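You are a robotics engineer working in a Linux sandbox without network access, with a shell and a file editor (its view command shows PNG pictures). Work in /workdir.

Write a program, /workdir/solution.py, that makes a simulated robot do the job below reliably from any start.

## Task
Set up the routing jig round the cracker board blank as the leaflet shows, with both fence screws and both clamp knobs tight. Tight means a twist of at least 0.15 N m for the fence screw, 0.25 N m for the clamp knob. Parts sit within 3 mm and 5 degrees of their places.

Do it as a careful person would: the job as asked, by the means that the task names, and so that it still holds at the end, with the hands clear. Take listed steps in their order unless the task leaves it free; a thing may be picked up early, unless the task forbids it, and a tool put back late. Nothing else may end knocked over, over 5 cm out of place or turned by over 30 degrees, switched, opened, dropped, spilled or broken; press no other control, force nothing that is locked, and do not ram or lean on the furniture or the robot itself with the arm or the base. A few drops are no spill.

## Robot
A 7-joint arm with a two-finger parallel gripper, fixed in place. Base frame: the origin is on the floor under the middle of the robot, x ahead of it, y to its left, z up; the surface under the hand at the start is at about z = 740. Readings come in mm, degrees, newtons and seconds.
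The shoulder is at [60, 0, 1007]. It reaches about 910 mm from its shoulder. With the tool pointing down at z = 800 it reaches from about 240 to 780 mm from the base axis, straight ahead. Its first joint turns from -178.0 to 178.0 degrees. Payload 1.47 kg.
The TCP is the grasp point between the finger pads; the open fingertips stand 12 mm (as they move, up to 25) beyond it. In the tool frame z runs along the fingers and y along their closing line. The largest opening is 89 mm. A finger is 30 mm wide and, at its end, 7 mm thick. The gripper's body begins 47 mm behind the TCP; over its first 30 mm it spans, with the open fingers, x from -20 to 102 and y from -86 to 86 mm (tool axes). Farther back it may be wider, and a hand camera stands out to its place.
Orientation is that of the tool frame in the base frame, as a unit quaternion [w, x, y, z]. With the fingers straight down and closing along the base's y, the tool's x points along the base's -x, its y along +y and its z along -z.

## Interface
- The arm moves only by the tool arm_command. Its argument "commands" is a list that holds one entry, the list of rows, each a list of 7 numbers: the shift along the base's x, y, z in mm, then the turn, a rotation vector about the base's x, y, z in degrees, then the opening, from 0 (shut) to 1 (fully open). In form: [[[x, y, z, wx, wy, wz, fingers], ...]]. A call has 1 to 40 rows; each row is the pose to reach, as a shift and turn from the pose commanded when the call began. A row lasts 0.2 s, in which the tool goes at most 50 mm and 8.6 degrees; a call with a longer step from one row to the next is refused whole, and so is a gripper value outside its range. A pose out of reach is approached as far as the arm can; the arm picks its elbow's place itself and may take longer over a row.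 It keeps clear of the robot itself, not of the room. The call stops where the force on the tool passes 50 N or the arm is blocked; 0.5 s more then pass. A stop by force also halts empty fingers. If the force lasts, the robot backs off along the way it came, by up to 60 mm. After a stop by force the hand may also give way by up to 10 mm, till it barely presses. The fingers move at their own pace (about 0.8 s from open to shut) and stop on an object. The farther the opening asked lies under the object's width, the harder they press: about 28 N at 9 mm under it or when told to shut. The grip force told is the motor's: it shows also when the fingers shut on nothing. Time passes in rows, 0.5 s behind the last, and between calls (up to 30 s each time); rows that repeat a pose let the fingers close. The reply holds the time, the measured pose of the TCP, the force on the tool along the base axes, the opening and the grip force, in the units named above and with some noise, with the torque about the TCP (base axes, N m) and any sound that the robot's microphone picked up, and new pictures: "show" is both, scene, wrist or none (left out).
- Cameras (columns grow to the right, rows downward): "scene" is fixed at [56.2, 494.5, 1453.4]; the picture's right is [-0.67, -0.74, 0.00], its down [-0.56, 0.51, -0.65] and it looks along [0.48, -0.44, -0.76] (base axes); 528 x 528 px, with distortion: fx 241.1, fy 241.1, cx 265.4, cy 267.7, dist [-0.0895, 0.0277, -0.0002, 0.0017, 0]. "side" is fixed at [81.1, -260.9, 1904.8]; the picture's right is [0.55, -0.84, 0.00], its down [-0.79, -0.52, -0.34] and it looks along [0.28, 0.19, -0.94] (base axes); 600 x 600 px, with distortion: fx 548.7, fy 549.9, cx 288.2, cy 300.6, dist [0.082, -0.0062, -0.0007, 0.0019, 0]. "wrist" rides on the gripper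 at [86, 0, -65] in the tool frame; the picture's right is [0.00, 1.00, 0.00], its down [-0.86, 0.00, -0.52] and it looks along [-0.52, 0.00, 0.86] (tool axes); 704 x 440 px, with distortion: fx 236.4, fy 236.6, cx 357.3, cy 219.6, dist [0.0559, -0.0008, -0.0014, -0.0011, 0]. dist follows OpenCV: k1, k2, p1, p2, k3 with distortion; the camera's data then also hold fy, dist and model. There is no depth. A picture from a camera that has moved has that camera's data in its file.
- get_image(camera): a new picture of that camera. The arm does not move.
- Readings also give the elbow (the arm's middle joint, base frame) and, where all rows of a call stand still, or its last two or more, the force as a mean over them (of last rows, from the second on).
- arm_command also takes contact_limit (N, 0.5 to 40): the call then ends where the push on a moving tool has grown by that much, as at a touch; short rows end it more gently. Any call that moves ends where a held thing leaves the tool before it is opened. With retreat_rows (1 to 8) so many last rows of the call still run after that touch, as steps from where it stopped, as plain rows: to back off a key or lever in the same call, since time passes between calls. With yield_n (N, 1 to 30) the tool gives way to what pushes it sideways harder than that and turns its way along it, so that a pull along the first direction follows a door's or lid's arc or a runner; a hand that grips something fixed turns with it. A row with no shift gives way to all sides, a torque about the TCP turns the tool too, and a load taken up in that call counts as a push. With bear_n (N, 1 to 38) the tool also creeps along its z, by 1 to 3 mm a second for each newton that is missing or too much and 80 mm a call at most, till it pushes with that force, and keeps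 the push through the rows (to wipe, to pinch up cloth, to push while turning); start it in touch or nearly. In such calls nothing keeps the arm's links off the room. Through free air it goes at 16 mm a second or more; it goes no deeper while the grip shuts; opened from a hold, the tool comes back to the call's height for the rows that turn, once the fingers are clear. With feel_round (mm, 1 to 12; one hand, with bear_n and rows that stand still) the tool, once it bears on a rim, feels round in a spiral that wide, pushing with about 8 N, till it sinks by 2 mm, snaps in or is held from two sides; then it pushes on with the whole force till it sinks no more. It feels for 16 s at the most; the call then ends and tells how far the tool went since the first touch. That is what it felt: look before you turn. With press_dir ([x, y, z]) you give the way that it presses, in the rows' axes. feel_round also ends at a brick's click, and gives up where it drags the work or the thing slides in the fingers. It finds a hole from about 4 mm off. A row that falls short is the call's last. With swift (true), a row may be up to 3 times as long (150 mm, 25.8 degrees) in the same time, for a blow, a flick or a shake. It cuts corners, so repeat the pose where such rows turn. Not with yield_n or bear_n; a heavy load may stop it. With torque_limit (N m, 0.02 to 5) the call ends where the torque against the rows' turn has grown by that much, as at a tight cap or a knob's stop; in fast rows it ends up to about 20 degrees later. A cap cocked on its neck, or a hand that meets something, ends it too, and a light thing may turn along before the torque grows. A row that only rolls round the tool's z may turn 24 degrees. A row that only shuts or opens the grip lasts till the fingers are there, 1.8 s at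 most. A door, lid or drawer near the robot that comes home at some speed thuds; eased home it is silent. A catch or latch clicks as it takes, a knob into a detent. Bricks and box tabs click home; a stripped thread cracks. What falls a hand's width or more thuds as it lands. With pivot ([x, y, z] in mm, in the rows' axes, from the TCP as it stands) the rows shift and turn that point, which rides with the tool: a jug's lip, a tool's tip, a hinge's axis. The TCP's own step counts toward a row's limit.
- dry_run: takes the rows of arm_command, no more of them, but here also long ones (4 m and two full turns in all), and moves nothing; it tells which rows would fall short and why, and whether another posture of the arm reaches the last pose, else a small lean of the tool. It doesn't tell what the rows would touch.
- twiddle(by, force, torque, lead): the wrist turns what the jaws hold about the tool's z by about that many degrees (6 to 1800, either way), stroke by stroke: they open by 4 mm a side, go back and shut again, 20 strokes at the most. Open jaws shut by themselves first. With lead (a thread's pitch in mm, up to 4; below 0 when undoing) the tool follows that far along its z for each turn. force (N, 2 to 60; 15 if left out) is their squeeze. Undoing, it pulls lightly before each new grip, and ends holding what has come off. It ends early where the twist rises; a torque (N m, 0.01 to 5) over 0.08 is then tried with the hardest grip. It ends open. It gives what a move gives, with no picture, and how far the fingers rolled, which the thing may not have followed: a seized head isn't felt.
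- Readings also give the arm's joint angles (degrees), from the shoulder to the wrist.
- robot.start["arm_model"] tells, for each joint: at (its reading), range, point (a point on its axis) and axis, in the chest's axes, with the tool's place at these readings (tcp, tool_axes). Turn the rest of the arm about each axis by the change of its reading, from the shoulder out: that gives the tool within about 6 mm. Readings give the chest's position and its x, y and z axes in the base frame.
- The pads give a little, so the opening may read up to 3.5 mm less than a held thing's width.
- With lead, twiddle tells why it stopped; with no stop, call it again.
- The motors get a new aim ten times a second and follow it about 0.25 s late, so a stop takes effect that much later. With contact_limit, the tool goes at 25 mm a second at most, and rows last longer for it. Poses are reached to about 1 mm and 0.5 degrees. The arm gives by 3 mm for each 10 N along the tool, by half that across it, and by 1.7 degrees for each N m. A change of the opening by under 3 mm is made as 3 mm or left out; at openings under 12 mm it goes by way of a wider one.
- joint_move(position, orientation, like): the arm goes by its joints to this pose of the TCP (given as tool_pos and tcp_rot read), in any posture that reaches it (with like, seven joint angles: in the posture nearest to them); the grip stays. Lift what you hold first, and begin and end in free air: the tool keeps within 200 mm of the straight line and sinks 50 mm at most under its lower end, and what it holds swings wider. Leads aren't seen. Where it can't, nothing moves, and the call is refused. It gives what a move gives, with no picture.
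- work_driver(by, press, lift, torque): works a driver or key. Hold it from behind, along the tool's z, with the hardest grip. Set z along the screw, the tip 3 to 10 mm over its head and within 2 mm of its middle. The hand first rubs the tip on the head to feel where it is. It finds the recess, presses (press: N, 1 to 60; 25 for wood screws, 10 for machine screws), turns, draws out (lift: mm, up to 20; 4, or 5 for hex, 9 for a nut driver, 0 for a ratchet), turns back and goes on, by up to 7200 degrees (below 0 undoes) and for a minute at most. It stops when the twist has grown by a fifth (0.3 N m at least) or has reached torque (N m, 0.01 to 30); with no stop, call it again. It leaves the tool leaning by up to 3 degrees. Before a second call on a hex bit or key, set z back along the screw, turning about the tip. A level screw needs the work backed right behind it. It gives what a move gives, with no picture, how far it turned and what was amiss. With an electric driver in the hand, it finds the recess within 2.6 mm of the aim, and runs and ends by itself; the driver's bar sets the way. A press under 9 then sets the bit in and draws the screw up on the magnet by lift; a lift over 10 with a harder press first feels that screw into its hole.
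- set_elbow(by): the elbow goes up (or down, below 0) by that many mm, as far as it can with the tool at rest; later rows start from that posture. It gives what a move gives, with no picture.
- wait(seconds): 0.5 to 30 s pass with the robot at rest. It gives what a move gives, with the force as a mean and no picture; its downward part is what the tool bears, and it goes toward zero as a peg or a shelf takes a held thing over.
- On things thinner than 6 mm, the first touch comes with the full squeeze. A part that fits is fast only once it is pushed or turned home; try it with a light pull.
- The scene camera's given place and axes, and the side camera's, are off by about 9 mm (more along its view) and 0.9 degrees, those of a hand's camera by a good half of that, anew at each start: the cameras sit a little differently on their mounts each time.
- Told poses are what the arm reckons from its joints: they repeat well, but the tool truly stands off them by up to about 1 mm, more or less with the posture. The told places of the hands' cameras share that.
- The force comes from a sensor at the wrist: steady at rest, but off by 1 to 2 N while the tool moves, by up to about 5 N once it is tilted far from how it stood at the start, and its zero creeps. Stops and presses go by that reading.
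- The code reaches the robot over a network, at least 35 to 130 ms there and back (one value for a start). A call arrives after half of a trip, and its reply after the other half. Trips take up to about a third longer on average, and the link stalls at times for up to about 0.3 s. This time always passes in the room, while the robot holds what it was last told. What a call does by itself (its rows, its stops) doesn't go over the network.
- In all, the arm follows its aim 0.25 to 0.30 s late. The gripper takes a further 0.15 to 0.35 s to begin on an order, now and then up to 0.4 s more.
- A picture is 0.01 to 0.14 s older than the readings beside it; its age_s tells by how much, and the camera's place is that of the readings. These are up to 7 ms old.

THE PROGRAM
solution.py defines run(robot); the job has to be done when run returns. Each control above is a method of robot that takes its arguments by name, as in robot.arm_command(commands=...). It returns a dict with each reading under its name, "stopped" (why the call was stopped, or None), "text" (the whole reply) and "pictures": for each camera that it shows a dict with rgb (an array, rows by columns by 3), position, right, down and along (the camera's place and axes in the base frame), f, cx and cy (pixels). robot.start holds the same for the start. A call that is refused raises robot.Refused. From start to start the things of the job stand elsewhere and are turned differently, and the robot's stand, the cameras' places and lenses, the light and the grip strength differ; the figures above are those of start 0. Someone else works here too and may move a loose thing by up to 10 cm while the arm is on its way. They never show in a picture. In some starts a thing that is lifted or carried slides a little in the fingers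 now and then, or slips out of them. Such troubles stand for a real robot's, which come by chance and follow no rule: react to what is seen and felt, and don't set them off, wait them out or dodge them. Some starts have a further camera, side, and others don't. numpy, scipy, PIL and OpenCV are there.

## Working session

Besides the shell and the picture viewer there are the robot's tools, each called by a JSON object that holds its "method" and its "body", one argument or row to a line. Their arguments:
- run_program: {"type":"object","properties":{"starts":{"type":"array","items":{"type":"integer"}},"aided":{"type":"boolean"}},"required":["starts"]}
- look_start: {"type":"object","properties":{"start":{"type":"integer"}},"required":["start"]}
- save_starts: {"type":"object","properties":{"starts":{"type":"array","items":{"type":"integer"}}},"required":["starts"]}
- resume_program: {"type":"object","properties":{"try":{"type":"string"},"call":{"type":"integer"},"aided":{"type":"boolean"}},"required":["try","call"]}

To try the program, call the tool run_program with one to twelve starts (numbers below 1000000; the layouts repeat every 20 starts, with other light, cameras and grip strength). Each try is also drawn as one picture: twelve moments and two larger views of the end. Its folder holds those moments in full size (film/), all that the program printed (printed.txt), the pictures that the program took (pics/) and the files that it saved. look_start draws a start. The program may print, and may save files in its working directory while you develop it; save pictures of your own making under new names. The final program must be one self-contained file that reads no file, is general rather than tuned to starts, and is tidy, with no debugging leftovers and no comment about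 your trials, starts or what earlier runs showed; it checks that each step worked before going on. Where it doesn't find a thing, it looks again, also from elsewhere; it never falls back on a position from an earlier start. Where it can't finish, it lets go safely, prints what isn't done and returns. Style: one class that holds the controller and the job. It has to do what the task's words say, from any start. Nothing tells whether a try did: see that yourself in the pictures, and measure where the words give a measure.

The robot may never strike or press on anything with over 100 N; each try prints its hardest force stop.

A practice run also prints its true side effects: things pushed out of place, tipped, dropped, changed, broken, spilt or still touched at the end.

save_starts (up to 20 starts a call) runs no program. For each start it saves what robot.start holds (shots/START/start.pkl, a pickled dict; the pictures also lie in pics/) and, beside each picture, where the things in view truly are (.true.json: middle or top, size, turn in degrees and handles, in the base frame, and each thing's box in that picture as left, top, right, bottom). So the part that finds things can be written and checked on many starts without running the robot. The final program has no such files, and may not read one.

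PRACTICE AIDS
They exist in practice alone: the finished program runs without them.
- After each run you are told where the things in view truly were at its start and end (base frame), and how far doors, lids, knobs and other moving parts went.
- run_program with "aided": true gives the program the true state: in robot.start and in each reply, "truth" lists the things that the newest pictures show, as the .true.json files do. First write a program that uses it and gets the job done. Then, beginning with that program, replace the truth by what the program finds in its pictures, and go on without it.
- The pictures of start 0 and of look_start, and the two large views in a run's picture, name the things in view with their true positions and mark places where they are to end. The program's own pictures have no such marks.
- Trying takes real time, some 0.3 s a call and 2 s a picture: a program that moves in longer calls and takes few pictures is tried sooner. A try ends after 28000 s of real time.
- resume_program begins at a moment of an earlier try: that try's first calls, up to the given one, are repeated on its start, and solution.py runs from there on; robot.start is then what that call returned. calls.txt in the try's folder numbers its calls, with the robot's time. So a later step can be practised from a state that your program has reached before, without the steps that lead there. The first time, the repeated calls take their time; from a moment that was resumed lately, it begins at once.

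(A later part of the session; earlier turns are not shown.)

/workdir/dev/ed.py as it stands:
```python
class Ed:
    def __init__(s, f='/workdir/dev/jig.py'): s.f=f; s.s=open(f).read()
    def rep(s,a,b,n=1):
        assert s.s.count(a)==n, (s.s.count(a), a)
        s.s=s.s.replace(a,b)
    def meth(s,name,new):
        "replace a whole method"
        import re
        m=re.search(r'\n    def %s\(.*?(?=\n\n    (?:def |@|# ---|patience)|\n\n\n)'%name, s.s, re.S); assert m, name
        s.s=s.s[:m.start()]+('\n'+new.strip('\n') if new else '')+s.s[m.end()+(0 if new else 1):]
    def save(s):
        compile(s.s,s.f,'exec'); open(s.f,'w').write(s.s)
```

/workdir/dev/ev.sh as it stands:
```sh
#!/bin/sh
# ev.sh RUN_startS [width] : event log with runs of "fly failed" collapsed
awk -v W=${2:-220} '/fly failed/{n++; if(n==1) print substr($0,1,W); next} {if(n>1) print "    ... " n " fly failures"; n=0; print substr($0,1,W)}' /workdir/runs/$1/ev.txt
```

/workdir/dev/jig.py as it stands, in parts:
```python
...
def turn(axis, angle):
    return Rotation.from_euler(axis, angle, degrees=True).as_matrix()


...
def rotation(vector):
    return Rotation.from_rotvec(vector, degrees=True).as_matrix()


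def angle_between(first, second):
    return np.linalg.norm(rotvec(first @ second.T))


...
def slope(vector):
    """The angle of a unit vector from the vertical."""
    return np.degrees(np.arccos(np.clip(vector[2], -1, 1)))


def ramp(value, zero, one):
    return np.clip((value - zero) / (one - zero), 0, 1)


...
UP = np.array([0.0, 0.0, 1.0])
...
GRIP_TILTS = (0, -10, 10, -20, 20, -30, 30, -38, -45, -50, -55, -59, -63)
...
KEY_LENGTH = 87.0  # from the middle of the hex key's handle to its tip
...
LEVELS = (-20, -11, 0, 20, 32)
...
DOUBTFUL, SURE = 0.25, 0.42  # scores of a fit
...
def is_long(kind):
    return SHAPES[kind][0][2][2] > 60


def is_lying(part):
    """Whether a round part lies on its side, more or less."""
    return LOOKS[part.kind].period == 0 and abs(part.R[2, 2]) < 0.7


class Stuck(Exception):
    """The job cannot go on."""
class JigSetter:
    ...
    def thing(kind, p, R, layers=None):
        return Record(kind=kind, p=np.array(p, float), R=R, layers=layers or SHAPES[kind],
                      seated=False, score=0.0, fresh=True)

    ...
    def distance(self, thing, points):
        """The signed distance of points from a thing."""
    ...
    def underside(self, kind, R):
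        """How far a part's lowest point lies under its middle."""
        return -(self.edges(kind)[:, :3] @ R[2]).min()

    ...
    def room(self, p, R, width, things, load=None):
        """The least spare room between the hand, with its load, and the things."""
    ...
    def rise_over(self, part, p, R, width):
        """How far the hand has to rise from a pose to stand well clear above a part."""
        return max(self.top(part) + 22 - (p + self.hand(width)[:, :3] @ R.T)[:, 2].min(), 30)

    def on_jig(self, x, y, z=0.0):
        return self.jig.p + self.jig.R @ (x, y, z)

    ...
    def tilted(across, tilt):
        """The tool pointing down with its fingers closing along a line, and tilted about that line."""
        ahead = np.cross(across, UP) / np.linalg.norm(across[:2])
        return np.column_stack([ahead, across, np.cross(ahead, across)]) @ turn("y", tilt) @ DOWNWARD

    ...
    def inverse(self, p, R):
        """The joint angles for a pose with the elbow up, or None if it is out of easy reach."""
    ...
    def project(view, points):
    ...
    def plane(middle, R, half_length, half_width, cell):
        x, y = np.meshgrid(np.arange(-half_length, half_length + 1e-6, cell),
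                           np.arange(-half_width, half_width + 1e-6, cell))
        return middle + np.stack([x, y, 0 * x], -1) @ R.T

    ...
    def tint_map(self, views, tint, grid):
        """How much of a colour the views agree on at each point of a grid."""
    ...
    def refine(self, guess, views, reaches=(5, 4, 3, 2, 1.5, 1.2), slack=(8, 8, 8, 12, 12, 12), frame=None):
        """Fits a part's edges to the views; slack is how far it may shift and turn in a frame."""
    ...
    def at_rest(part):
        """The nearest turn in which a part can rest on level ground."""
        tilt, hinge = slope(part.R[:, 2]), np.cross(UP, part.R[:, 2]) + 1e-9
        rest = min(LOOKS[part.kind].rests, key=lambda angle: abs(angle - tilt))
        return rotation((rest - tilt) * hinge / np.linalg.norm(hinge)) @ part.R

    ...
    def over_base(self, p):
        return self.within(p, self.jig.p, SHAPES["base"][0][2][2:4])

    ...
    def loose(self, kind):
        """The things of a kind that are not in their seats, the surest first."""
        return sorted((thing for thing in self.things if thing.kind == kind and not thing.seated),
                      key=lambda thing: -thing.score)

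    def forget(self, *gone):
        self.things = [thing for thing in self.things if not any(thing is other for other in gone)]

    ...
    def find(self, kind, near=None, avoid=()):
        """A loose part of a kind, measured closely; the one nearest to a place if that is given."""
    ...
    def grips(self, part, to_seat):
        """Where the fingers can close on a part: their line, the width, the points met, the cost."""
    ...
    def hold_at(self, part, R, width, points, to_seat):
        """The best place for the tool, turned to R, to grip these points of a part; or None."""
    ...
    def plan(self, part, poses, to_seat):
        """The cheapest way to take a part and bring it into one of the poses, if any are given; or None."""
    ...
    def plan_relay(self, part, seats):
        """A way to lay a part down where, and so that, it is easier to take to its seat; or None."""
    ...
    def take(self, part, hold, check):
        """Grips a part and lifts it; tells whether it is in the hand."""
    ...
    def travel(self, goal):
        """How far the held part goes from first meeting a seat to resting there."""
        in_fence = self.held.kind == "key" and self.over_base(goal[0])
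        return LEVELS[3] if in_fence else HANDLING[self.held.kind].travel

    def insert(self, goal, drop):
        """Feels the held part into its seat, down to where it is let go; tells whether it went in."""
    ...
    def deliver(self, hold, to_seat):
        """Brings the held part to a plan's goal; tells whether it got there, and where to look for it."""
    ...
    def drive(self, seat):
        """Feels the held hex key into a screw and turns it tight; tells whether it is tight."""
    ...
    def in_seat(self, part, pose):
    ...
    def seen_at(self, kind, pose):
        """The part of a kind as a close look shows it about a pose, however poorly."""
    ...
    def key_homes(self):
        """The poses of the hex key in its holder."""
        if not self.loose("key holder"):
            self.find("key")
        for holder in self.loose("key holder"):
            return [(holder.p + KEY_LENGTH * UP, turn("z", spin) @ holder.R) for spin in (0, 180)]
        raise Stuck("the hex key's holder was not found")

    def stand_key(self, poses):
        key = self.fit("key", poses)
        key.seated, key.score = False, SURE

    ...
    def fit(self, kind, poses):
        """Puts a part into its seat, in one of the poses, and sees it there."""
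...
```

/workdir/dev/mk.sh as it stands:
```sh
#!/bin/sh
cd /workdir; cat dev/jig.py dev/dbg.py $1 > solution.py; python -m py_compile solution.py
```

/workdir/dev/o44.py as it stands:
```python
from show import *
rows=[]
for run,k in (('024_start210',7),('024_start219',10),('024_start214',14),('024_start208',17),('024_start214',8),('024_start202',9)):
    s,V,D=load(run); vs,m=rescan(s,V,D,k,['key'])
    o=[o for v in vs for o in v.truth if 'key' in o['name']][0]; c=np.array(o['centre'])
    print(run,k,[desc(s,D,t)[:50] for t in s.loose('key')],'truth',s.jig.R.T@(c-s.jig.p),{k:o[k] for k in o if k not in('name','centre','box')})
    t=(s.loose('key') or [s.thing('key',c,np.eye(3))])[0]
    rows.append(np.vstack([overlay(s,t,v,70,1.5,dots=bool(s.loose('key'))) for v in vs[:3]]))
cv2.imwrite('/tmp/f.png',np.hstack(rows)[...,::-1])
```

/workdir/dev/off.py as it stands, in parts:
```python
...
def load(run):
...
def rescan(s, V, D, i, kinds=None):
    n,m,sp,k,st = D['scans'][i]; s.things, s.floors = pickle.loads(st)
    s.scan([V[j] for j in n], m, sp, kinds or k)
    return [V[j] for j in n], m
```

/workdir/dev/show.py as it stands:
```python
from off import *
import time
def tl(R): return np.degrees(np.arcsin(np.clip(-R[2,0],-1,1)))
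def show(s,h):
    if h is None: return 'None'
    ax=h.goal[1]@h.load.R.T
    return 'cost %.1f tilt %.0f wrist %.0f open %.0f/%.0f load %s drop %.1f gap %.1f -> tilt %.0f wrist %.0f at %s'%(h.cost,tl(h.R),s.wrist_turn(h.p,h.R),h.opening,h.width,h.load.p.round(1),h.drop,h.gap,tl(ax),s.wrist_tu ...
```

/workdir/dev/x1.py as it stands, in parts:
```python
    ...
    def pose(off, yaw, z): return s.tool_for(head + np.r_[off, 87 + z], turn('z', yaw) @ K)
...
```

View /tmp/f.png

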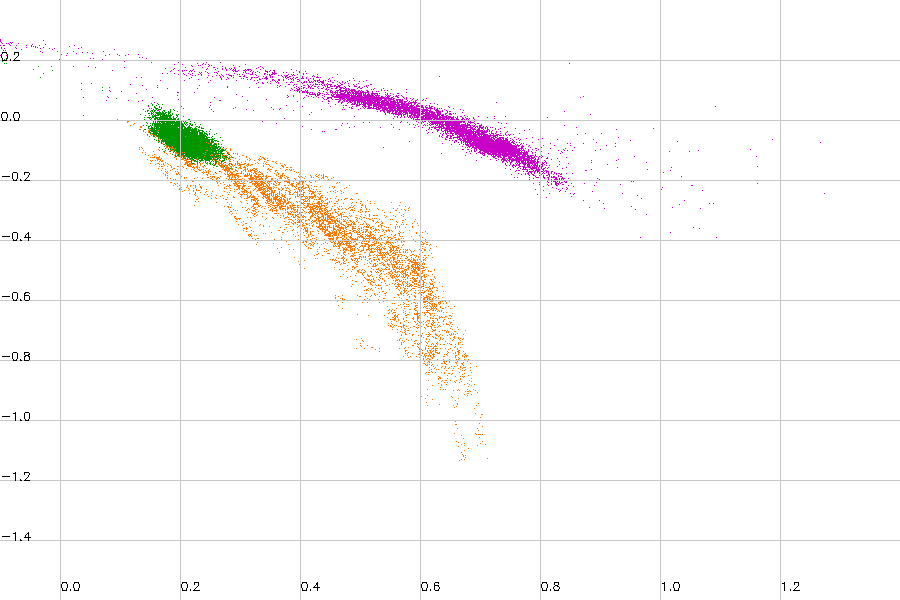

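View /tmp/g.png

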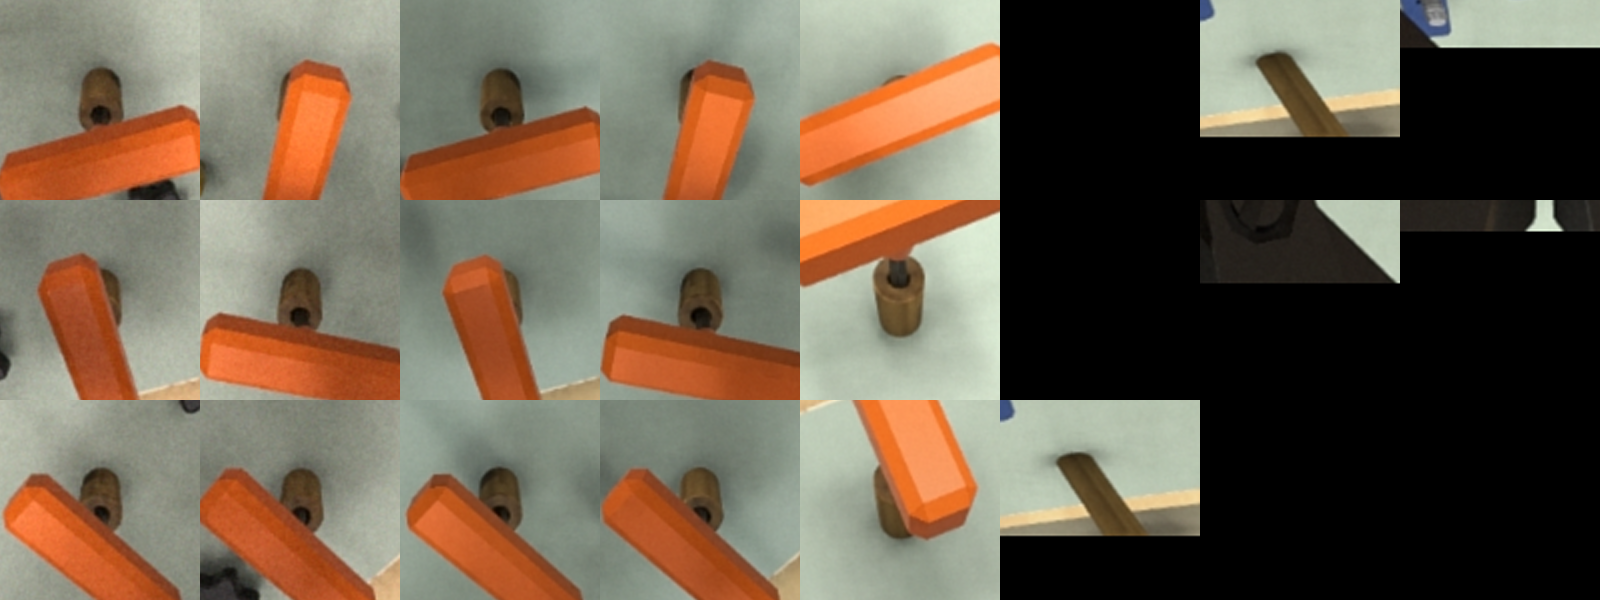

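```bash
cd /workdir/dev; cp jig.py jig_v6.py; ls ../runs/024_start205; cat > /tmp/e1.py <<'E'
import sys; sys.path.insert(0,'/workdir/dev')
from ed import Ed
e=Ed()
e.rep('rests=(0, 94, 180)','rests=(0, 90, 180)')
e.rep('ramp(red + 0.6 * blue, 0.7, 0.55)','ramp(blue + 0.7 * red, 0.32, 0.2)')
e.rep('''        self.dead_ends = [] ''','''        self.homes = None         # the poses of the hex key in its holder
        self.dead_ends = [] ''')
e.meth('measure','''
    def tumbled_keys(self, views, middle):
        """Rough poses of a hex key that lies anyhow near a place: first its handle, then its shaft."""
        layer = self.plane(np.r_[middle[:2], self.jig.p[2]], np.eye(3), 66, 66, 3)
        grid = np.vstack([layer + height * UP for height in range(LEVELS[0], 100, 3)])
        body = grid[self.tint_map(views, "orange", grid) > 0.75]
        if len(body) < 200:
            return []
        centre = body.mean(0)
        R = Rotation.align_vectors(np.linalg.svd(body - centre, full_matrices=False)[2][0], (1, 0, 0))[0]
        turns = np.array([R.as_matrix() @ turn("yx", (pitch, roll))
                          for roll in range(0, 360, 3) for pitch in range(-12, 13, 3)])
        shafts = centre - turns[:, None, :, 2] * np.arange(22, KEY_LENGTH, 3)[:, None]
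        dark = self.tint_map(views, "dark", shafts).mean(1).reshape(120, -1)
        peaks = np.flatnonzero(dark == ndimage.maximum_filter(dark, 17, mode="wrap"))
        return [self.thing("key", centre, turns[i]) for i in peaks[np.argsort(-dark.ravel()[peaks])[:3]]]

    def second_guesses(self, fit, views):
        """Other poses for a thing that may be propped up, or lie another way round than it was fitted."""
        if fit.kind == "key" and 0.1 < fit.score < 0.7:
            return self.tumbled_keys(views, fit.p)
        if not (is_lying(fit) and 0.3 < fit.score < 0.66):
            return []
        hinge = np.cross(UP, fit.R[:, 2]) / np.linalg.norm(fit.R[:2, 2])
        return [self.thing(fit.kind, fit.p + 2 * UP, rotation(pitch * hinge) @ fit.R)
                for pitch in (25, -25, 155, 180, 205)]

    def measure(self, guess, views):
        """Fits a thing freely, and then as resting on a level surface if it nearly does."""
        free = self.refine(guess, views)
        others = [self.refine(other, views) for other in self.second_guesses(free, views)]
        free = max([free] + others, key=lambda fit: fit.score)
        R = self.at_rest(free)
        play = 2.3 if is_long(free.kind) else 6 if free.kind == "key" else 16
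        if free.score < DOUBTFUL or angle_between(R, free.R) > play:
            return free
        rise = min(self.jig.p[2] + np.array(LEVELS) + self.underside(free.kind, R) - free.p[2], key=abs)
        level = abs(rise) < 4
        rested = self.refine(self.thing(free.kind, free.p + level * rise * UP, R), views, (2, 1.5, 1.2),
                             (8, 8, 0.02 if level else 8, 0.02, 0.02, 12))
        return rested if rested.score > (0.75 if level else 0.9) * free.score else free
''')
e.rep('''            if upright and key.fresh and not self.over_base(key.p):''','''            if upright and key.fresh and self.homes is None and not self.over_base(key.p):''')
e.meth('key_homes','''
    def find_key(self):
        """The hex key; its holder is where the key is seen before it is first taken."""
        key = self.find("key")
        if self.homes is None:
            if not self.loose("key holder"):
                raise Stuck("the hex key's holder was not found")
            holder = self.loose("key holder")[0]
            self.homes = [(holder.p + KEY_LENGTH * UP, turn("z", spin) @ holder.R) for spin in (0, 180)]
        return key
''')
e.rep('''            homes, berth = self.key_homes(), np.r_[''','''            self.find_key()
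            berth = np.r_[''')
e.rep('''            self.stand_key(homes)
            return''','''            self.stand_key(self.homes)
            return''')
e.meth('tighten','''
    def tighten(self, seats):
        """Tightens the screws in these seats with the hex key, and sees it back in its holder."""
        for attempt in range(8):
            key = self.find_key()
            home = min(self.homes, key=lambda pose: angle_between(pose[1], key.R))
            if not self.in_seat(key, home):
                self.stand_key(self.homes)
            elif not seats:
                return
            else:
                hold = self.plan(key, [home], True)
                if hold and self.take(key, hold, attempt < 2):
                    seats = [seat for seat in seats if not self.drive(seat)]
                    self.deliver(hold, True)
                if hold:
                    self.bad_holds.append(hold)
        raise Stuck("the screws could not be tightened with the hex key")
''')
e.rep('''        if part.kind == "key" and abs(R[2, 2]) < 0.5 and abs(R[2, 0]) < 0.2:''','''        if part.kind == "key" and R[2, 2] < 0.5 and abs(R[2, 0]) < 0.2:''')
e.rep('''                within_reach = self.inverse(part.p - 20 * R[:, 2], R) is not None
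                hold = within_reach and self.hold_at(squared, R, width, points, to_seat)
                if hold:
''','''                posture = self.inverse(part.p - 20 * R[:, 2], R)
                hold = posture is not None and self.hold_at(squared, R, width, points, to_seat)
                if hold:
                    hold.cost += 2 * ramp(posture[3], 60, 25)  # the elbow is nearly straight
''')
e.save()
E
python /tmp/e1.py; time python o44.py
```

```text
calls.txt
ev.txt
film
film.png
log.pkl
pics
printed.txt
solution.py
024_start210 7 ['key       0.72 jig [  1.2 -71.   35.7] tilt  52 er'] truth [   0.69 -101.67   12.67] {'size': [76.0, 20.0, 96.0], 'yaw': 178.0, 'tilt': 52, 'foot_top_z': [712.0, 831.0]}
024_start219 10 ['key       0.65 jig [69.4 63.7 58. ] tilt  90 err ['] truth [30.43 62.76 58.27] {'size': [76.0, 20.0, 96.0], 'yaw': 32.0, 'tilt': 90, 'foot_top_z': [780.0, 856.0]}
024_start214 14 ['key       0.67 jig [564.9  25.   -5.6] tilt 170 er'] truth [572.69  25.04  33.23] {'size': [76.0, 20.0, 96.0], 'yaw': -112.0, 'tilt': 170, 'foot_top_z': [739.0, 847.0]}
024_start208 17 ['key       0.62 jig [555.2  41.7  -4.5] tilt 168 er'] truth [561.83  43.47  35.41] {'size': [76.0, 20.0, 96.0], 'yaw': 63.0, 'tilt': 168, 'foot_top_z': [739.0, 849.0]}
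024_start214 8 ['key       0.59 jig [ 34.4 -76.1  10.2] tilt  90 er'] truth [ -2.28 -66.1   10.23] {'size': [76.0, 20.0, 96.0], 'yaw': -14.0, 'tilt': 90, 'foot_top_z': [760.0, 780.0]}
024_start202 9 ['key       0.67 jig [  19.3 -197.5  -11. ] tilt 180'] truth [  19.71 -198.26   27.92] {'size': [76.0, 20.0, 96.0], 'yaw': 55.0, 'tilt': 180, 'foot_top_z': [740.0, 836.0]}
real	0m12.468s
user	0m12.478s
sys	0m0.101s
```

```bash
cd /workdir/dev; grep -n "def tumbled_keys\|def second_guesses\|def find_key\|key_homes\|self.homes" jig.py; python -m py_compile jig.py && echo ok; cat mock.py | head -80
```

```text
198:        self.homes = None         # the poses of the hex key in its holder
897:    def tumbled_keys(self, views, middle):
913:    def second_guesses(self, fit, views):
981:            if upright and key.fresh and self.homes is None and not self.over_base(key.p):
1644:    def find_key(self):
1647:        if self.homes is None:
1651:            self.homes = [(holder.p + KEY_LENGTH * UP, turn("z", spin) @ holder.R) for spin in (0, 180)]
1676:            self.stand_key(self.homes)
1731:            home = min(self.homes, key=lambda pose: angle_between(pose[1], key.R))
1733:                self.stand_key(self.homes)
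ok
"kinematic dry run of the whole job on a logged scene (no contacts, no pictures)"
import sys, os, time
from show import *
exec(open('/workdir/dev/dbg.py').read().split('CAP =')[0]); CAP=1e9
os.makedirs("/tmp/m%d"%os.getpid()); os.chdir("/tmp/m%d"%os.getpid())
class Mock:
    class Refused(Exception): pass
    def __init__(m,start): m.start=start
    def rep(m,stopped=None):
        s=m.s; j=s.inverse(m.p,m.R)
        if j is None: s.say('   out of easy reach',s.J(m.p))
        return {'tool_pos':m.p,'tcp_rot':np.roll(Rotation.from_matrix(m.R).as_quat(),1),'joint angles':s.joints if j is None else j,'width':m.w,'wrist_force':[0,0,0.],'torque':[0,0,m.T],'stopped':stopped,'text':''}
    def arm_command(m,commands,**o):
        import json; json.dumps([commands,o]); rows=np.array(commands[0]); assert 1<=len(rows)<=40,len(rows)
        d=np.diff(np.vstack([np.zeros(7),rows]),axis=0); assert np.linalg.norm(d[:,:3],axis=1).max()<=50
        Rs=[np.eye(3)]+[rotation(r[3:6]) for r in rows]; a=max(angle_between(x,y) for x,y in zip(Rs,Rs[1:]))
        assert a<=8.6 or (a<=24 and abs(m.R[2,2])>0.999),a
        r=rows[-1]; m.p=m.p+r[:3]; m.R=rotation(r[3:6])@m.R
        m.w=max(r[6]*89,m.obj) if r[6]==0 else r[6]*89
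        if r[6]>0: m.T=0
        if 'torque_limit' in o: m.T+=0.5; return m.rep('torque')
        if r[5]>0.5: m.T=0
        return m.rep()
    def joint_move(m,position,orientation,like):
        m.p=np.array(position); m.R=Rotation.from_quat(np.roll(orientation,-1)).as_matrix(); return m.rep()
class M(Dbg):
    def find(s,kind,near=None,avoid=()):
        L=[t for t in s.loose(kind) if not any(np.linalg.norm(t.p-p)<12 for p in avoid)] or s.loose(kind)
        if not L: raise Stuck('none '+kind)
        t=min(L,key=lambda t:np.linalg.norm(t.p-(s.jig.p if near is None else near))); s.say(' find',s.d(t)); return t
    def has_moved(s,p): return False
    def inspect(s,p): return p
    def gauge(s): s.carry(*s.tool_for(s.on_jig(0,-65,122),s.jig.R@turn("z",90*np.sign(s.held.R[0,0]))))
    def take(s,part,hold,check): s.robot.r.obj=hold.width; return super().take(part,hold,check)
    def spin(s,part,seat): s.robot.r.obj=HANDLING[part.kind].width; return super().spin(part,seat)
    def feel(s,p,R,force=4.0,step=1.5):
        if s.driving is not None and force==2.5: p=p+11*UP
        return super().feel(p,R,force,step)
    def put_down(s,goal):
        r=super().put_down(goal); s.glide(*s.tool_for(*goal)); return r
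    def seen_at(s,kind,pose):
        t=s.thing(kind,*pose); t.score=0.8; return t
def scene(run):
    s0,V,D=load(run); r=Mock(D['start']); s=M(r); r.s=s
    s.jig=s0.jig; s.mount=s0.mount; s.things,s.floors=pickle.loads(D['scans'][1][4])
    r.p,r.R=s.overhead(); r.w=0; r.obj=0; r.T=0; s.note(r.rep()); return s
if __name__=='__main__':
  for run in sys.argv[1:]:
    s=scene(run); t=time.time()
    for kind,seats in STEPS:
        try: s.do_step(kind,seats)
        except Stuck as e: s.stats.append('STUCK:'+str(e))
    s.park(); print(run,'%ds'%(time.time()-t),' '.join(s.stats)); os.system('grep -E "drive .*arc|reach|failed|FAILED" ev.txt | cut -c1-120 | head -6; cp ev.txt /tmp/ev_'+run+'.txt')
```

```bash
cd /workdir/dev; cat > o47.py <<'E'
from show import *
import time
for run,k in (('024_start210',7),('024_start219',10),('024_start214',14),('024_start208',17),('024_start214',8),('024_start202',9)):
    s,V,D=load(run); vs,m=rescan(s,V,D,k,['key'])
    t=s.loose('key')[0]; h=s.loose('key holder')[0]
    homes=[(h.p+KEY_LENGTH*UP, turn('z',a)@h.R) for a in (0,180)]
    t0=time.time()
    for step in range(4):
        hold=s.plan(t,homes,True)
        if hold: print(run,k,step,'SEAT',show(s,hold)); break
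        hold=s.plan_relay(t,homes); print(run,k,step,'tilt %.0f'%slope(t.R[:,2]),'relay',show(s,hold), hold and 'goal tilt %.0f'%slope(hold.goal[1][:,2]))
        if not hold: break
        s.forget(t); t=s.thing('key',*hold.goal); t.score=.7; s.things.append(t)
    print('   %.0fs'%(time.time()-t0))
E
python o47.py
```

```text
024_start210 7 0 SEAT cost 10.6 tilt -0 wrist 14 open 36/20 load [-0.4 -0.   9.5] drop 0.0 gap 20.0 -> tilt -52 wrist -37 at [475.  34.  76.]
   0s
024_start219 10 0 SEAT cost 8.1 tilt -55 wrist 116 open 36/20 load [-3.1  0.   9.1] drop 0.0 gap 20.0 -> tilt 35 wrist 142 at [475.  35.  76.]
   0s
024_start214 14 0 tilt 170 relay cost 17.4 tilt -54 wrist 30 open 83/76 load [-14.    0.    8.2] drop 0.0 gap 0.8 -> tilt -59 wrist -73 at [ 80. -55.   9.] goal tilt 180
024_start214 14 1 tilt 180 relay None None
   8s
024_start208 17 0 tilt 168 relay None None
   0s
024_start214 8 0 SEAT cost 20.6 tilt 30 wrist -92 open 92/76 load [ 4.  -0.  11.9] drop 0.0 gap 0.9 -> tilt -60 wrist 47 at [475.  35.  76.]
   0s
024_start202 9 0 tilt 180 relay None None
   1s
```

```bash
cd /workdir/dev; python - <<'E'
from ed import Ed
e=Ed()
e.rep('''(90, 110) if part.kind in ("knob", "key") else (90, 60)''','''(90, 110 if part.kind == "knob" else 60)''')
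e.save()
E
python o47.py 2>&1 | grep -v "^   "; cat > o48.py <<'E'
from show import *
for run,k in (('024_start208',17),('024_start202',9),('024_start214',14)):
    s,V,D=load(run); vs,m=rescan(s,V,D,k,['key'])
    t=s.loose('key')[0]; s.forget(t); print(run, t.R[2], [(x.kind,round(float(s.distance(x,t.p)))) for x in s.things+s.floors if s.distance(x,t.p)<90], np.linalg.norm((t.p-s.shoulder)[:2]))
    for (across,width,points,cost) in s.grips(t,False):
        out=[]
        for tilt in GRIP_TILTS:
            R=s.tilted(across,tilt); ok=s.inverse(t.p-20*R[:,2],R) is not None
            h=ok and s.hold_at(t,R,width,points,False)
            if h:
                rise=max(s.rise_over(t,h.p,h.R,h.width),55)
                out.append('%d:fl%.1f th%.1f self%.1f up%d'%(tilt,s.room(h.p,h.R,width,s.floors),s.room(h.p,h.R,width,s.things),min(s.room(h.p+l*UP,h.R,width+7,[t]) for l in np.linspace(0,rise,4)),s.inverse(h.p+rise*UP,R) is not None))
            else: out.append('%d:%s'%(tilt,'nohold' if ok else 'noreach'))
        print(' ',width,' | '.join(out))
E
python o48.py
```

```text
024_start210 7 0 SEAT cost 10.6 tilt -0 wrist 14 open 36/20 load [-0.4 -0.   9.5] drop 0.0 gap 20.0 -> tilt -52 wrist -37 at [475.  34.  76.]
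024_start219 10 0 SEAT cost 8.1 tilt -55 wrist 116 open 36/20 load [-3.1  0.   9.1] drop 0.0 gap 20.0 -> tilt 35 wrist 142 at [475.  35.  76.]
024_start214 14 0 tilt 170 relay cost 12.7 tilt -54 wrist 30 open 83/76 load [-14.    0.    8.2] drop 0.0 gap 0.8 -> tilt 1 wrist 6 at [ -0. -55.  11.] goal tilt 120
024_start214 14 1 tilt 120 relay cost 2.2 tilt -10 wrist 6 open 92/76 load [-6.  -0.  10.4] drop 0.0 gap 3.7 -> tilt 20 wrist -69 at [ -0. -55.  14.] goal tilt 90
024_start214 14 2 SEAT cost 8.2 tilt -55 wrist -69 open 92/76 load [-6.  -0.   6.7] drop 0.0 gap 1.0 -> tilt 35 wrist -133 at [475.  33.  76.]
024_start208 17 0 tilt 168 relay None None
024_start214 8 0 SEAT cost 20.6 tilt 30 wrist -92 open 92/76 load [ 4.  -0.  11.9] drop 0.0 gap 0.9 -> tilt -60 wrist 47 at [475.  35.  76.]
024_start202 9 0 tilt 180 relay None None
024_start208 [ 0.19 -0.1  -0.98] [('key holder', 70), ('knob', 45), ('table', 15), ('board', 11)] 815.3061254831289
  20 0:noreach | -10:noreach | 10:noreach | -20:noreach | 20:noreach | -30:noreach | 30:noreach | -38:noreach | -45:noreach | -50:noreach | -55:noreach | -59:noreach | -63:noreach
  20 0:noreach | -10:noreach | 10:noreach | -20:noreach | 20:noreach | -30:noreach | 30:noreach | -38:noreach | -45:noreach | -50:noreach | -55:noreach | -59:noreach | -63:noreach
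  76.0 0:noreach | -10:noreach | 10:noreach | -20:noreach | 20:noreach | -30:noreach | 30:noreach | -38:fl1.5 th5.8 self-8.6 up1 | -45:fl1.6 th1.3 self-4.8 up1 | -50:fl1.7 th-2.0 self2.0 up1 | -55:fl1.8 th-4.9 self3.4 up1 | -59:fl1.8 th-5.3 self3.4 up1 | -63:fl1.9 th-6.4 self3.3 up1
  76.0 0:noreach | -10:noreach | 10:noreach | -20:noreach | 20:noreach | -30:noreach | 30:noreach | -38:noreach | -45:noreach | -50:noreach | -55:noreach | -59:noreach | -63:noreach
024_start202 [-0.  0. -1.] [('table', 9)] 328.3310029180648
  20 0:noreach | -10:noreach | 10:fl3.2 th50.0 self-6.5 up1 | -20:noreach | 20:noreach | -30:noreach | 30:fl0.9 th50.0 self2.0 up0 | -38:noreach | -45:noreach | -50:noreach | -55:noreach | -59:noreach | -63:noreach
  20 0:fl2.0 th50.0 self-5.6 up1 | -10:fl2.8 th50.0 self-7.1 up1 | 10:fl3.2 th50.0 self-6.5 up1 | -20:noreach | 20:fl1.6 th50.0 self-4.8 up1 | -30:fl0.9 th50.0 self-6.4 up0 | 30:fl-6.8 th50.0 self2.0 up1 | -38:noreach | -45:noreach | -50:noreach | -55:noreach | -59:noreach | -63:noreach
  76.0 0:fl3.0 th50.0 self-5.6 up1 | -10:fl3.0 th50.0 self-7.2 up1 | 10:fl3.5 th50.0 self-5.8 up1 | -20:fl3.1 th50.0 self-8.1 up1 | 20:fl1.1 th49.7 self-5.1 up1 | -30:fl2.6 th50.0 self-8.3 up1 | 30:fl2.6 th41.6 self-0.9 up1 | -38:fl1.1 th50.0 self-6.3 up1 | -45:noreach | -50:noreach | -55:noreach | -59:noreach | -63:noreach
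  76.0 0:fl3.0 th50.0 self-5.6 up1 | -10:fl3.0 th50.0 self-7.2 up1 | 10:fl3.5 th50.0 self-5.8 up1 | -20:fl3.1 th50.0 self-8.1 up1 | 20:fl1.1 th50.0 self-5.1 up1 | -30:fl2.6 th50.0 self-8.3 up1 | 30:fl2.6 th50.0 self-0.9 up1 | -38:noreach | -45:noreach | -50:noreach | -55:noreach | -59:noreach | -63:noreach
024_start214 [-0.17  0.07 -0.98] [('knob', 85), ('key holder', 79), ('socket', 78), ('table', 14), ('board', 22)] 772.4943640421999
  20 0:noreach | -10:noreach | 10:noreach | -20:noreach | 20:noreach | -30:noreach | 30:noreach | -38:noreach | -45:noreach | -50:noreach | -55:noreach | -59:noreach | -63:noreach
  20 0:noreach | -10:noreach | 10:noreach | -20:noreach | 20:noreach | -30:noreach | 30:noreach | -38:fl2.0 th14.9 self-3.1 up1 | -45:fl1.4 th4.0 self1.2 up1 | -50:fl1.5 th-3.8 self1.0 up1 | -55:fl1.8 th-8.7 self1.0 up1 | -59:fl2.6 th-8.8 self1.0 up1 | -63:fl3.2 th-8.1 self0.3 up1
  76.0 0:noreach | -10:noreach | 10:noreach | -20:noreach | 20:fl1.7 th-2.6 self-7.2 up0 | -30:noreach | 30:fl0.9 th-12.6 self2.2 up1 | -38:noreach | -45:noreach | -50:noreach | -55:noreach | -59:noreach | -63:noreach
  76.0 0:noreach | -10:noreach | 10:noreach | -20:fl1.7 th15.4 self-8.0 up0 | 20:noreach | -30:fl1.5 th12.2 self-6.5 up1 | 30:noreach | -38:fl1.5 th9.7 self-8.9 up1 | -45:fl1.6 th7.9 self-5.1 up1 | -50:fl1.7 th8.1 self0.3 up1 | -55:fl1.4 th4.6 self2.1 up1 | -59:fl1.4 th-1.6 self3.0 up1 | -63:fl2.0 th-7.5 self3.2 up1
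```

```bash
cd /workdir/dev; python - <<'E'
from ed import Ed
e=Ed()
e.rep('''        if lying and not to_seat and abs(R[2, 2]) < 0.4:''','''        if part.kind == "key" and R[2, 2] < -0.7 and not to_seat:
            points = part.p - np.arange(KEY_LENGTH - 18, KEY_LENGTH)[None, :, None] * R[:, 2]
            for spin in range(0, 360, 30):
                across = R @ turn("z", spin)[:, 1]
                if abs(across[2]) < 0.25:
                    yield across, 6, points, 0
        if lying and not to_seat and abs(R[2, 2]) < 0.4:''')
e.save()
E
python o47.py 2>&1 | grep -v "^   "; cd ..; sh dev/ev.sh 024_start208 260 | grep -n -A3 "insert" | tail -40 | cut -c1-330
```

```text
024_start210 7 0 SEAT cost 10.6 tilt -0 wrist 14 open 36/20 load [-0.4 -0.   9.5] drop 0.0 gap 20.0 -> tilt -52 wrist -37 at [475.  34.  76.]
024_start219 10 0 SEAT cost 8.1 tilt -55 wrist 116 open 36/20 load [-3.1  0.   9.1] drop 0.0 gap 20.0 -> tilt 35 wrist 142 at [475.  35.  76.]
024_start214 14 0 tilt 170 relay cost 8.1 tilt -49 wrist 31 open 22/6 load [-68.8  -0.   56. ] drop 0.0 gap 20.0 -> tilt 36 wrist 130 at [-80. -55.  10.] goal tilt 90
024_start214 14 1 tilt 90 relay cost 2.3 tilt -0 wrist 129 open 92/76 load [-6.   0.   9.7] drop 0.0 gap 3.2 -> tilt 0 wrist 51 at [ -0. -55.  10.] goal tilt 90
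024_start214 14 2 SEAT cost 21.5 tilt 30 wrist -129 open 92/76 load [ 6.  -0.  11.2] drop 0.0 gap 1.0 -> tilt -60 wrist 47 at [475.  33.  76.]
024_start208 17 0 tilt 168 relay cost 8.6 tilt -49 wrist 27 open 22/6 load [-70.   -0.   54.2] drop 0.0 gap 20.0 -> tilt 34 wrist 137 at [-80. -55.  10.] goal tilt 90
024_start208 17 1 tilt 90 relay cost 2.4 tilt -0 wrist 137 open 92/76 load [-6.   0.   9.7] drop 0.0 gap 3.3 -> tilt -0 wrist 59 at [  0. -55.  10.] goal tilt 90
024_start208 17 2 SEAT cost 21.4 tilt 30 wrist -121 open 92/76 load [ 6.  -0.  11.2] drop 0.0 gap 1.0 -> tilt -60 wrist 50 at [474.  35.  76.]
024_start214 8 0 SEAT cost 20.6 tilt 30 wrist -92 open 92/76 load [ 4.  -0.  11.9] drop 0.0 gap 0.9 -> tilt -60 wrist 47 at [475.  35.  76.]
024_start202 9 0 tilt 180 relay cost 12.9 tilt 30 wrist 111 open 22/6 load [32.7 -0.  77.6] drop 0.0 gap 20.0 -> tilt -60 wrist 61 at [ 80. -55.  10.] goal tilt 90
024_start202 9 1 tilt 90 relay cost 2.6 tilt -0 wrist -118 open 92/76 load [-6.  -0.   9.7] drop 0.0 gap 3.2 -> tilt -0 wrist -78 at [-80. -55.  10.] goal tilt 90
024_start202 9 2 SEAT cost 20.7 tilt 30 wrist 102 open 92/76 load [ 6.  -0.  11.2] drop 0.0 gap 1.0 -> tilt -60 wrist 44 at [475.  35.  76.]
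6:#79 167s   insert True [0  0.1 31 ][-0 0 -0] [0  0.1 31 ][-0 1 -0] [0.2 0.3 -0.3][0 -0 2]
7-#86 180s  seen_at 0 fence 0.82 [ 0.3 43.5 10.2] t1 y0.2 err [-0.9 -1.4 -1.2] t0 miss [0.3 0.  0.2]
8-#86 180s == screw [45. 57. 16.] 382s real
9-#93 190s  inspect 2 screw 0.78 [469.2  94.5  -5.4] t83 y-89.4 err [-0.8 -1.5 -0.8] t83
--
17:#169 346s   insert True [-0.1 -0 16.7][-0 -0 0] [-0.1 -0 16.7][-0 -0 0] [-0.5 -0.4 8.3][0 0 0]
18-#176 360s  seen_at 1 screw 0.45 [44.2 56.8 15.3] t3 y-119.5 err [-0.7 -0.4 -2.1] t0 miss [-0.8 -0.2 -0.7]
19-#237 461s   spin True 0.00 [-286 w12.7>12.7 T-0.02] -0.01 [-300 w12.7>12.7 T-0.02] 0.00 [-300 w12.7>12.7 T-0.02] -0.01 [-300 w12.7>12.7 T-0.02] -0.01 [-300 w12.7>13.3 T0.11] 0.00 [-300 w13.3>13.3 T0.10]
20-#243 473s  seen_at 2 screw 0.51 [44.8 56.8 10.7] t2 y-121.5 err [-0.8 -1.  -1.7] t0 miss [-0.2 -0.2 -0.3]
--
31:#475 796s   insert True [-0  0.9 18.3][0 -0 3] [1 -1.2 18.3][0 -0 3] [0.5 1.3 18.2][0 -0 3] [-1.3 0.1 18.3][0 -0 3] [1.7 -0.1 18.2][0 -0 3] [-0.7 1.6 18.3][-0 -0 3] [-0.2 -1.1 18.3][-0 -1 3] [2.4 0.1 17.8][0 -0 3] [-2.3 1.8 18.3][-0 -1 4] [1 -2.5 18.2][-0 -0 3
32-#482 809s  seen_at 3 key 0.55 [-48.   56.3  73.8] t5 y1.3 err [-0.  -0.2 39.4] t2 miss [ -3.   -0.7 -13.2]
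33-#489 821s   scan 9 [522.9  -7.7 -10. ] (160, 160) screw:0.77
34-#489 821s  inspect 8 NONE for screw 0.42 [522.9  -7.7 -10. ] t59 y-139.2 err [-103.1  -55.    -5.4] t83
--
43:#803 1277s   insert False [0.4 -0.1 38.1][-0 0 3] [0.2 1.5 38.2][-1 -0 3] [-1.7 0.5 38.4][-1 1 3] [1.3 -0.6 38.1][0 0 3] [-0.9 0.9 38.3][-0 -0 4] [-0.1 -0.8 38.2][-0 0 3] [0.5 0.8 38 ][0 0 3] [2.1 1 37.9][0 0 2] [-2.4 -0 38.3][1 0 3] [1.1 -1.7 38.3][0 -0 3] [-
44-#805 1282s   gauge 63 c [-1.2  0.  12. ] [-0.1  0.  -0.2] tip [-0.7  0.  -0.1] mid err [-2.1  0.5  3.5] t4
45:#965 1491s   insert True [-0.2 -0.1 38.3][-0 -0 3] [0.9 -0 38.4][0 -0 3] [-0.8 0.5 38.2][-0 -1 3] [0.7 -1.1 38 ][1 -1 3] [-0.1 1.5 38.2][0 -0 3] [-1.4 -0.4 38.2][0 -0 3] [1.3 -0.6 38.2][0 0 3] [-0.5 1.7 38.2][0 0 2] [-0.7 -1.6 38.4][-0 -0 3] [2.4 1.4 38 ][1 0 
46-#973 1508s  seen_at 4 key 0.65 [473.8  35.   75.7] t2 y-0.5 err [-1.3 -1.  37.3] t0 miss [-1.3 -0.  -0.3]
47-#980 1520s  inspect 12 screw 0.55 [-79.6 -55.2   5.6] t83 y-53.7 err [-0.5 -1.4 -0.8] t83
48-#980 1520s   take cost 17.2 tilt 20 wr 135 open 29/13 load [-7.6 -0.  28.6] drop 10.2 gap 1.3 -> tilt -63 wr 54 [-45.  57.  16.]
--
50:#1017 1572s   insert True [-0.1 -0.1 17 ][0 -0 -0] [-0.1 -0.1 17 ][0 -0 -0] [0.2 0.5 9.8][-0 0 2]
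51-#1024 1586s  seen_at 5 screw 0.74 [-44.6  57.2  15.8] t1 y176.3 err [-0.2 -1.6 -1.6] t0 miss [ 0.4  0.2 -0.2]
52-#1079 1686s   spin True 0.00 [-273 w12.7>12.7 T0.01] -0.01 [-301 w12.7>12.7 T0.00] 0.01 [-300 w12.7>12.7 T-0.01] 0.00 [-300 w12.7>12.7 T0.02] -0.01 [-300 w12.7>12.7 T0.05] 0.00 [-301 w12.7>12.7 T0.03]
53-#1084 1696s  seen_at 6 screw 0.50 [-45.4  56.9  10.8] t2 y176.5 err [-0.4 -0.8 -1.6] t0 miss [-0.4 -0.1 -0.2]
--
94:#1918 3427s   insert True [-0.8 0.5 37.6][0 -0 3] [-0.8 0.5 37.6][0 -0 3] [-0.8 0.5 37.5][-0 -0 3] [-0.8 0.3 37 ][-0 -0 3] [4.4 0.8 35.1][-0 0 2] [1.7 0.5 -2.7][-4 -2 3]
95-#1927 3446s   scan 15 [476.1  34.3  72.4] (160, 160) key:0.31
96-#1927 3446s  inspect 14 NONE for key 0.36 [476.1  34.3  72.4] t1 y-0.1 err [-9.  85.8 37. ] t168
97-#1935 3463s   scan 17 [556.2  42.7  -2. ] (160, 160) key:0.36
```

```bash
cd /workdir/dev; python - <<'E'
from ed import Ed
e=Ed()
e.rep('''ledge=-40, travel=41''','''ledge=-40, travel=40''')
e.rep('''        travel = self.travel(goal)
        ring =''','''        travel, dip = self.travel(goal), 9 if self.held.kind == "key" else 4.5
        ring =''')
e.rep('''(travel - 4.5) * UP''','''(travel - dip) * UP''')
e.rep('''p[2] + travel - 3.3:''','''p[2] + travel - dip + 1.2:''')
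e.rep('''            elif to_seat:
                part = self.seen_at(kind, hold.goal)
                if part.score > 0.33 and self.in_seat(part, hold.goal):''','''            if to_seat and np.linalg.norm((near - hold.goal[0])[:2]) < 25:
                part = self.seen_at(kind, hold.goal)
                if part.score > (0.33 if done else SURE) and self.in_seat(part, hold.goal):''')
e.save()
E
cat > o49.py <<'E'
from show import *
import glob
for run in sorted(glob.glob('/workdir/runs/024_*')):
    run=run.split('/')[-1]; s,V,D=load(run); out=[]
    for n,kind,pose,st in D['seens']:
        if kind!='screw' or n+1>=len(V): continue
        s.things,s.floors=pickle.loads(st); s.look_at=lambda *a: [V[n],V[n+1]]
        f=s.seen_at(kind,pose); out.append('%.2f'%f.score)
        if len(out)==1:
            g=(s.on_jig(-45,57,16),pose[1]); f=s.seen_at(kind,g); out.append('EMPTY %.2f %s %s'%(f.score,s.in_seat(f,g),(f.p-g[0]).round(1)))
    print(run,out)
E
python o49.py
```

```text
024_start200 ['0.62', 'EMPTY 0.11 True [-1.7  1.3 -6.8]', '0.62', '0.76', '0.50']
024_start201 ['0.76', 'EMPTY 0.00 False [ 0.6  2.9 -3.5]', '0.55', '0.45', '0.50', '0.43']
024_start202 ['0.45', 'EMPTY 0.01 True [-1.  -0.9  3. ]', '0.54', '0.46', '0.50']
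024_start205 ['0.59', 'EMPTY 0.09 False [-0.7  2.9 -5.9]', '0.54', '0.40', '0.54']
024_start207 ['0.44', 'EMPTY 0.05 True [ 2.4  1.2 -3.3]', '0.48', '0.69', '0.51']
024_start208 ['0.45', 'EMPTY 0.01 False [ 1.4 -0.5  5.2]', '0.51', '0.74', '0.50']
024_start210 ['0.61', 'EMPTY 0.03 False [ 0.8 -0.8  8.1]', '0.63', '0.56', '0.50']
024_start212 ['0.52', 'EMPTY 0.00 True [-1.4  0.9 -1. ]', '0.52', '0.45', '0.45']
024_start214 ['0.42', 'EMPTY 0.05 False [ 0.8 -0.7  6.4]', '0.47', '0.58', '0.40']
024_start219 []
```

```bash
cd /workdir/dev; python - <<'E'
from ed import Ed
e=Ed()
e.rep('''part.score > (0.33 if done else SURE) and''','''part.score > 0.33 and''')
e.save()
E
awk 'length>120 {print NR": "length": "$0}' jig.py; awk 'length>115' jig.py | wc -l
```

```text
847: 121:         lines = start[:, None] + (self.project(view, points + across * pixel[:, None]) - start)[:, None] * steps[:, None]
1016: 122:             green = cv2.morphologyEx(np.uint8(self.tint_map(views, "green", grid) > 0.6), cv2.MORPH_OPEN, np.ones((4, 4)))
1026: 124:         rows = ((-170, -40, 110), (-480, -320, -160, 0, 160, 320, 480)) if closely else ((-130, 60), (-440, -150, 150, 440))
1166: 126:         if self.room(p, R, widths[0], self.floors) < 0.2 or any(self.inverse(p + lift * UP, R) is None for lift in (0, rise)):
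11
```

```bash
cd /workdir/dev; python - <<'E'
from ed import Ed
e=Ed()
e.rep('''        lines = start[:, None] + (self.project(view, points + across * pixel[:, None]) - start)[:, None] * steps[:, None]
''','''        stride = self.project(view, points + across * pixel[:, None]) - start
        lines = start[:, None] + stride[:, None] * steps[:, None]
''')
e.rep('''            green = cv2.morphologyEx(np.uint8(self.tint_map(views, "green", grid) > 0.6), cv2.MORPH_OPEN, np.ones((4, 4)))
''','''            green = np.uint8(self.tint_map(views, "green", grid) > 0.6)
            green = cv2.morphologyEx(green, cv2.MORPH_OPEN, np.ones((4, 4)))
''')
e.rep('''        rows = ((-170, -40, 110), (-480, -320, -160, 0, 160, 320, 480)) if closely else ((-130, 60), (-440, -150, 150, 440))
        places = [(x, y) for i, x in enumerate(rows[1]) for y in rows[0][::1 - 2 * (i % 2)]]
''','''        xs, ys = (range(-480, 481, 160), (-170, -40, 110)) if closely else ((-440, -150, 150, 440), (-130, 60))
        places = [(x, y) for i, x in enumerate(xs) for y in ys[::1 - 2 * (i % 2)]]
''')
e.rep('''        if self.room(p, R, widths[0], self.floors) < 0.2 or any(self.inverse(p + lift * UP, R) is None for lift in (0, rise)):
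''','''        if (self.room(p, R, widths[0], self.floors) < 0.2
                or any(self.inverse(p + lift * UP, R) is None for lift in (0, rise))):
''')
e.save()
E
time python mock.py 024_start202 024_start210 024_start219 024_start208; sh mk.sh
```

```text
#165 0s   drive (45, 57, 11) arc 25 tilt 20
#177 0s   drive (-45, 57, 11) arc 25 tilt 20
#137 0s   drive (45, 57, 11) arc 25 tilt 10
#149 0s   drive (-45, 57, 11) arc 25 tilt 10
#207 0s   drive (45, 57, 11) arc 25 tilt 20
#219 0s   drive (-45, 57, 11) arc 25 tilt 20
024_start202 98s fe 3 sc> sc 3 T sc> sc 3 T D D ke 3 pe 3 pe 3 pe 3 bl 3 te 3 po 3 po 3 ba 3 ba 3 kn 3 T kn 3 T
024_start210 50s fe 3 sc 3 T sc 3 T D D ke 3 pe 3 pe 3 pe 3 bl 3 te 3 noplan po 3 noplan noplan noplan noplan noplan noplan noplan noplan noplan noplan noplan noplan STUCK:the post did not go into its place ba 3 ba 3 kn 3 T kn 3 T
024_start219 23s fe 3 sc 3 T STUCK:none screw pe 3 pe 3 pe 3 bl 3 te 3 po 3 po 3 ba 3 ba 3 kn 3 T kn 3 T
024_start208 80s fe 3 noplan sc> sc 3 T noplan noplan ke 3 sc> ke 3 sc 3 T D D ke 3 pe 3 pe 3 pe 3 bl 3 te 3 po 3 po 3 ba 3 ba 3 kn 3 T kn 3 T
real	4m13.325s
user	4m12.625s
sys	0m0.540s
```

```bash
cd /workdir; sh dev/mk.sh; wc -l solution.py
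```

```text
1920 solution.py
```

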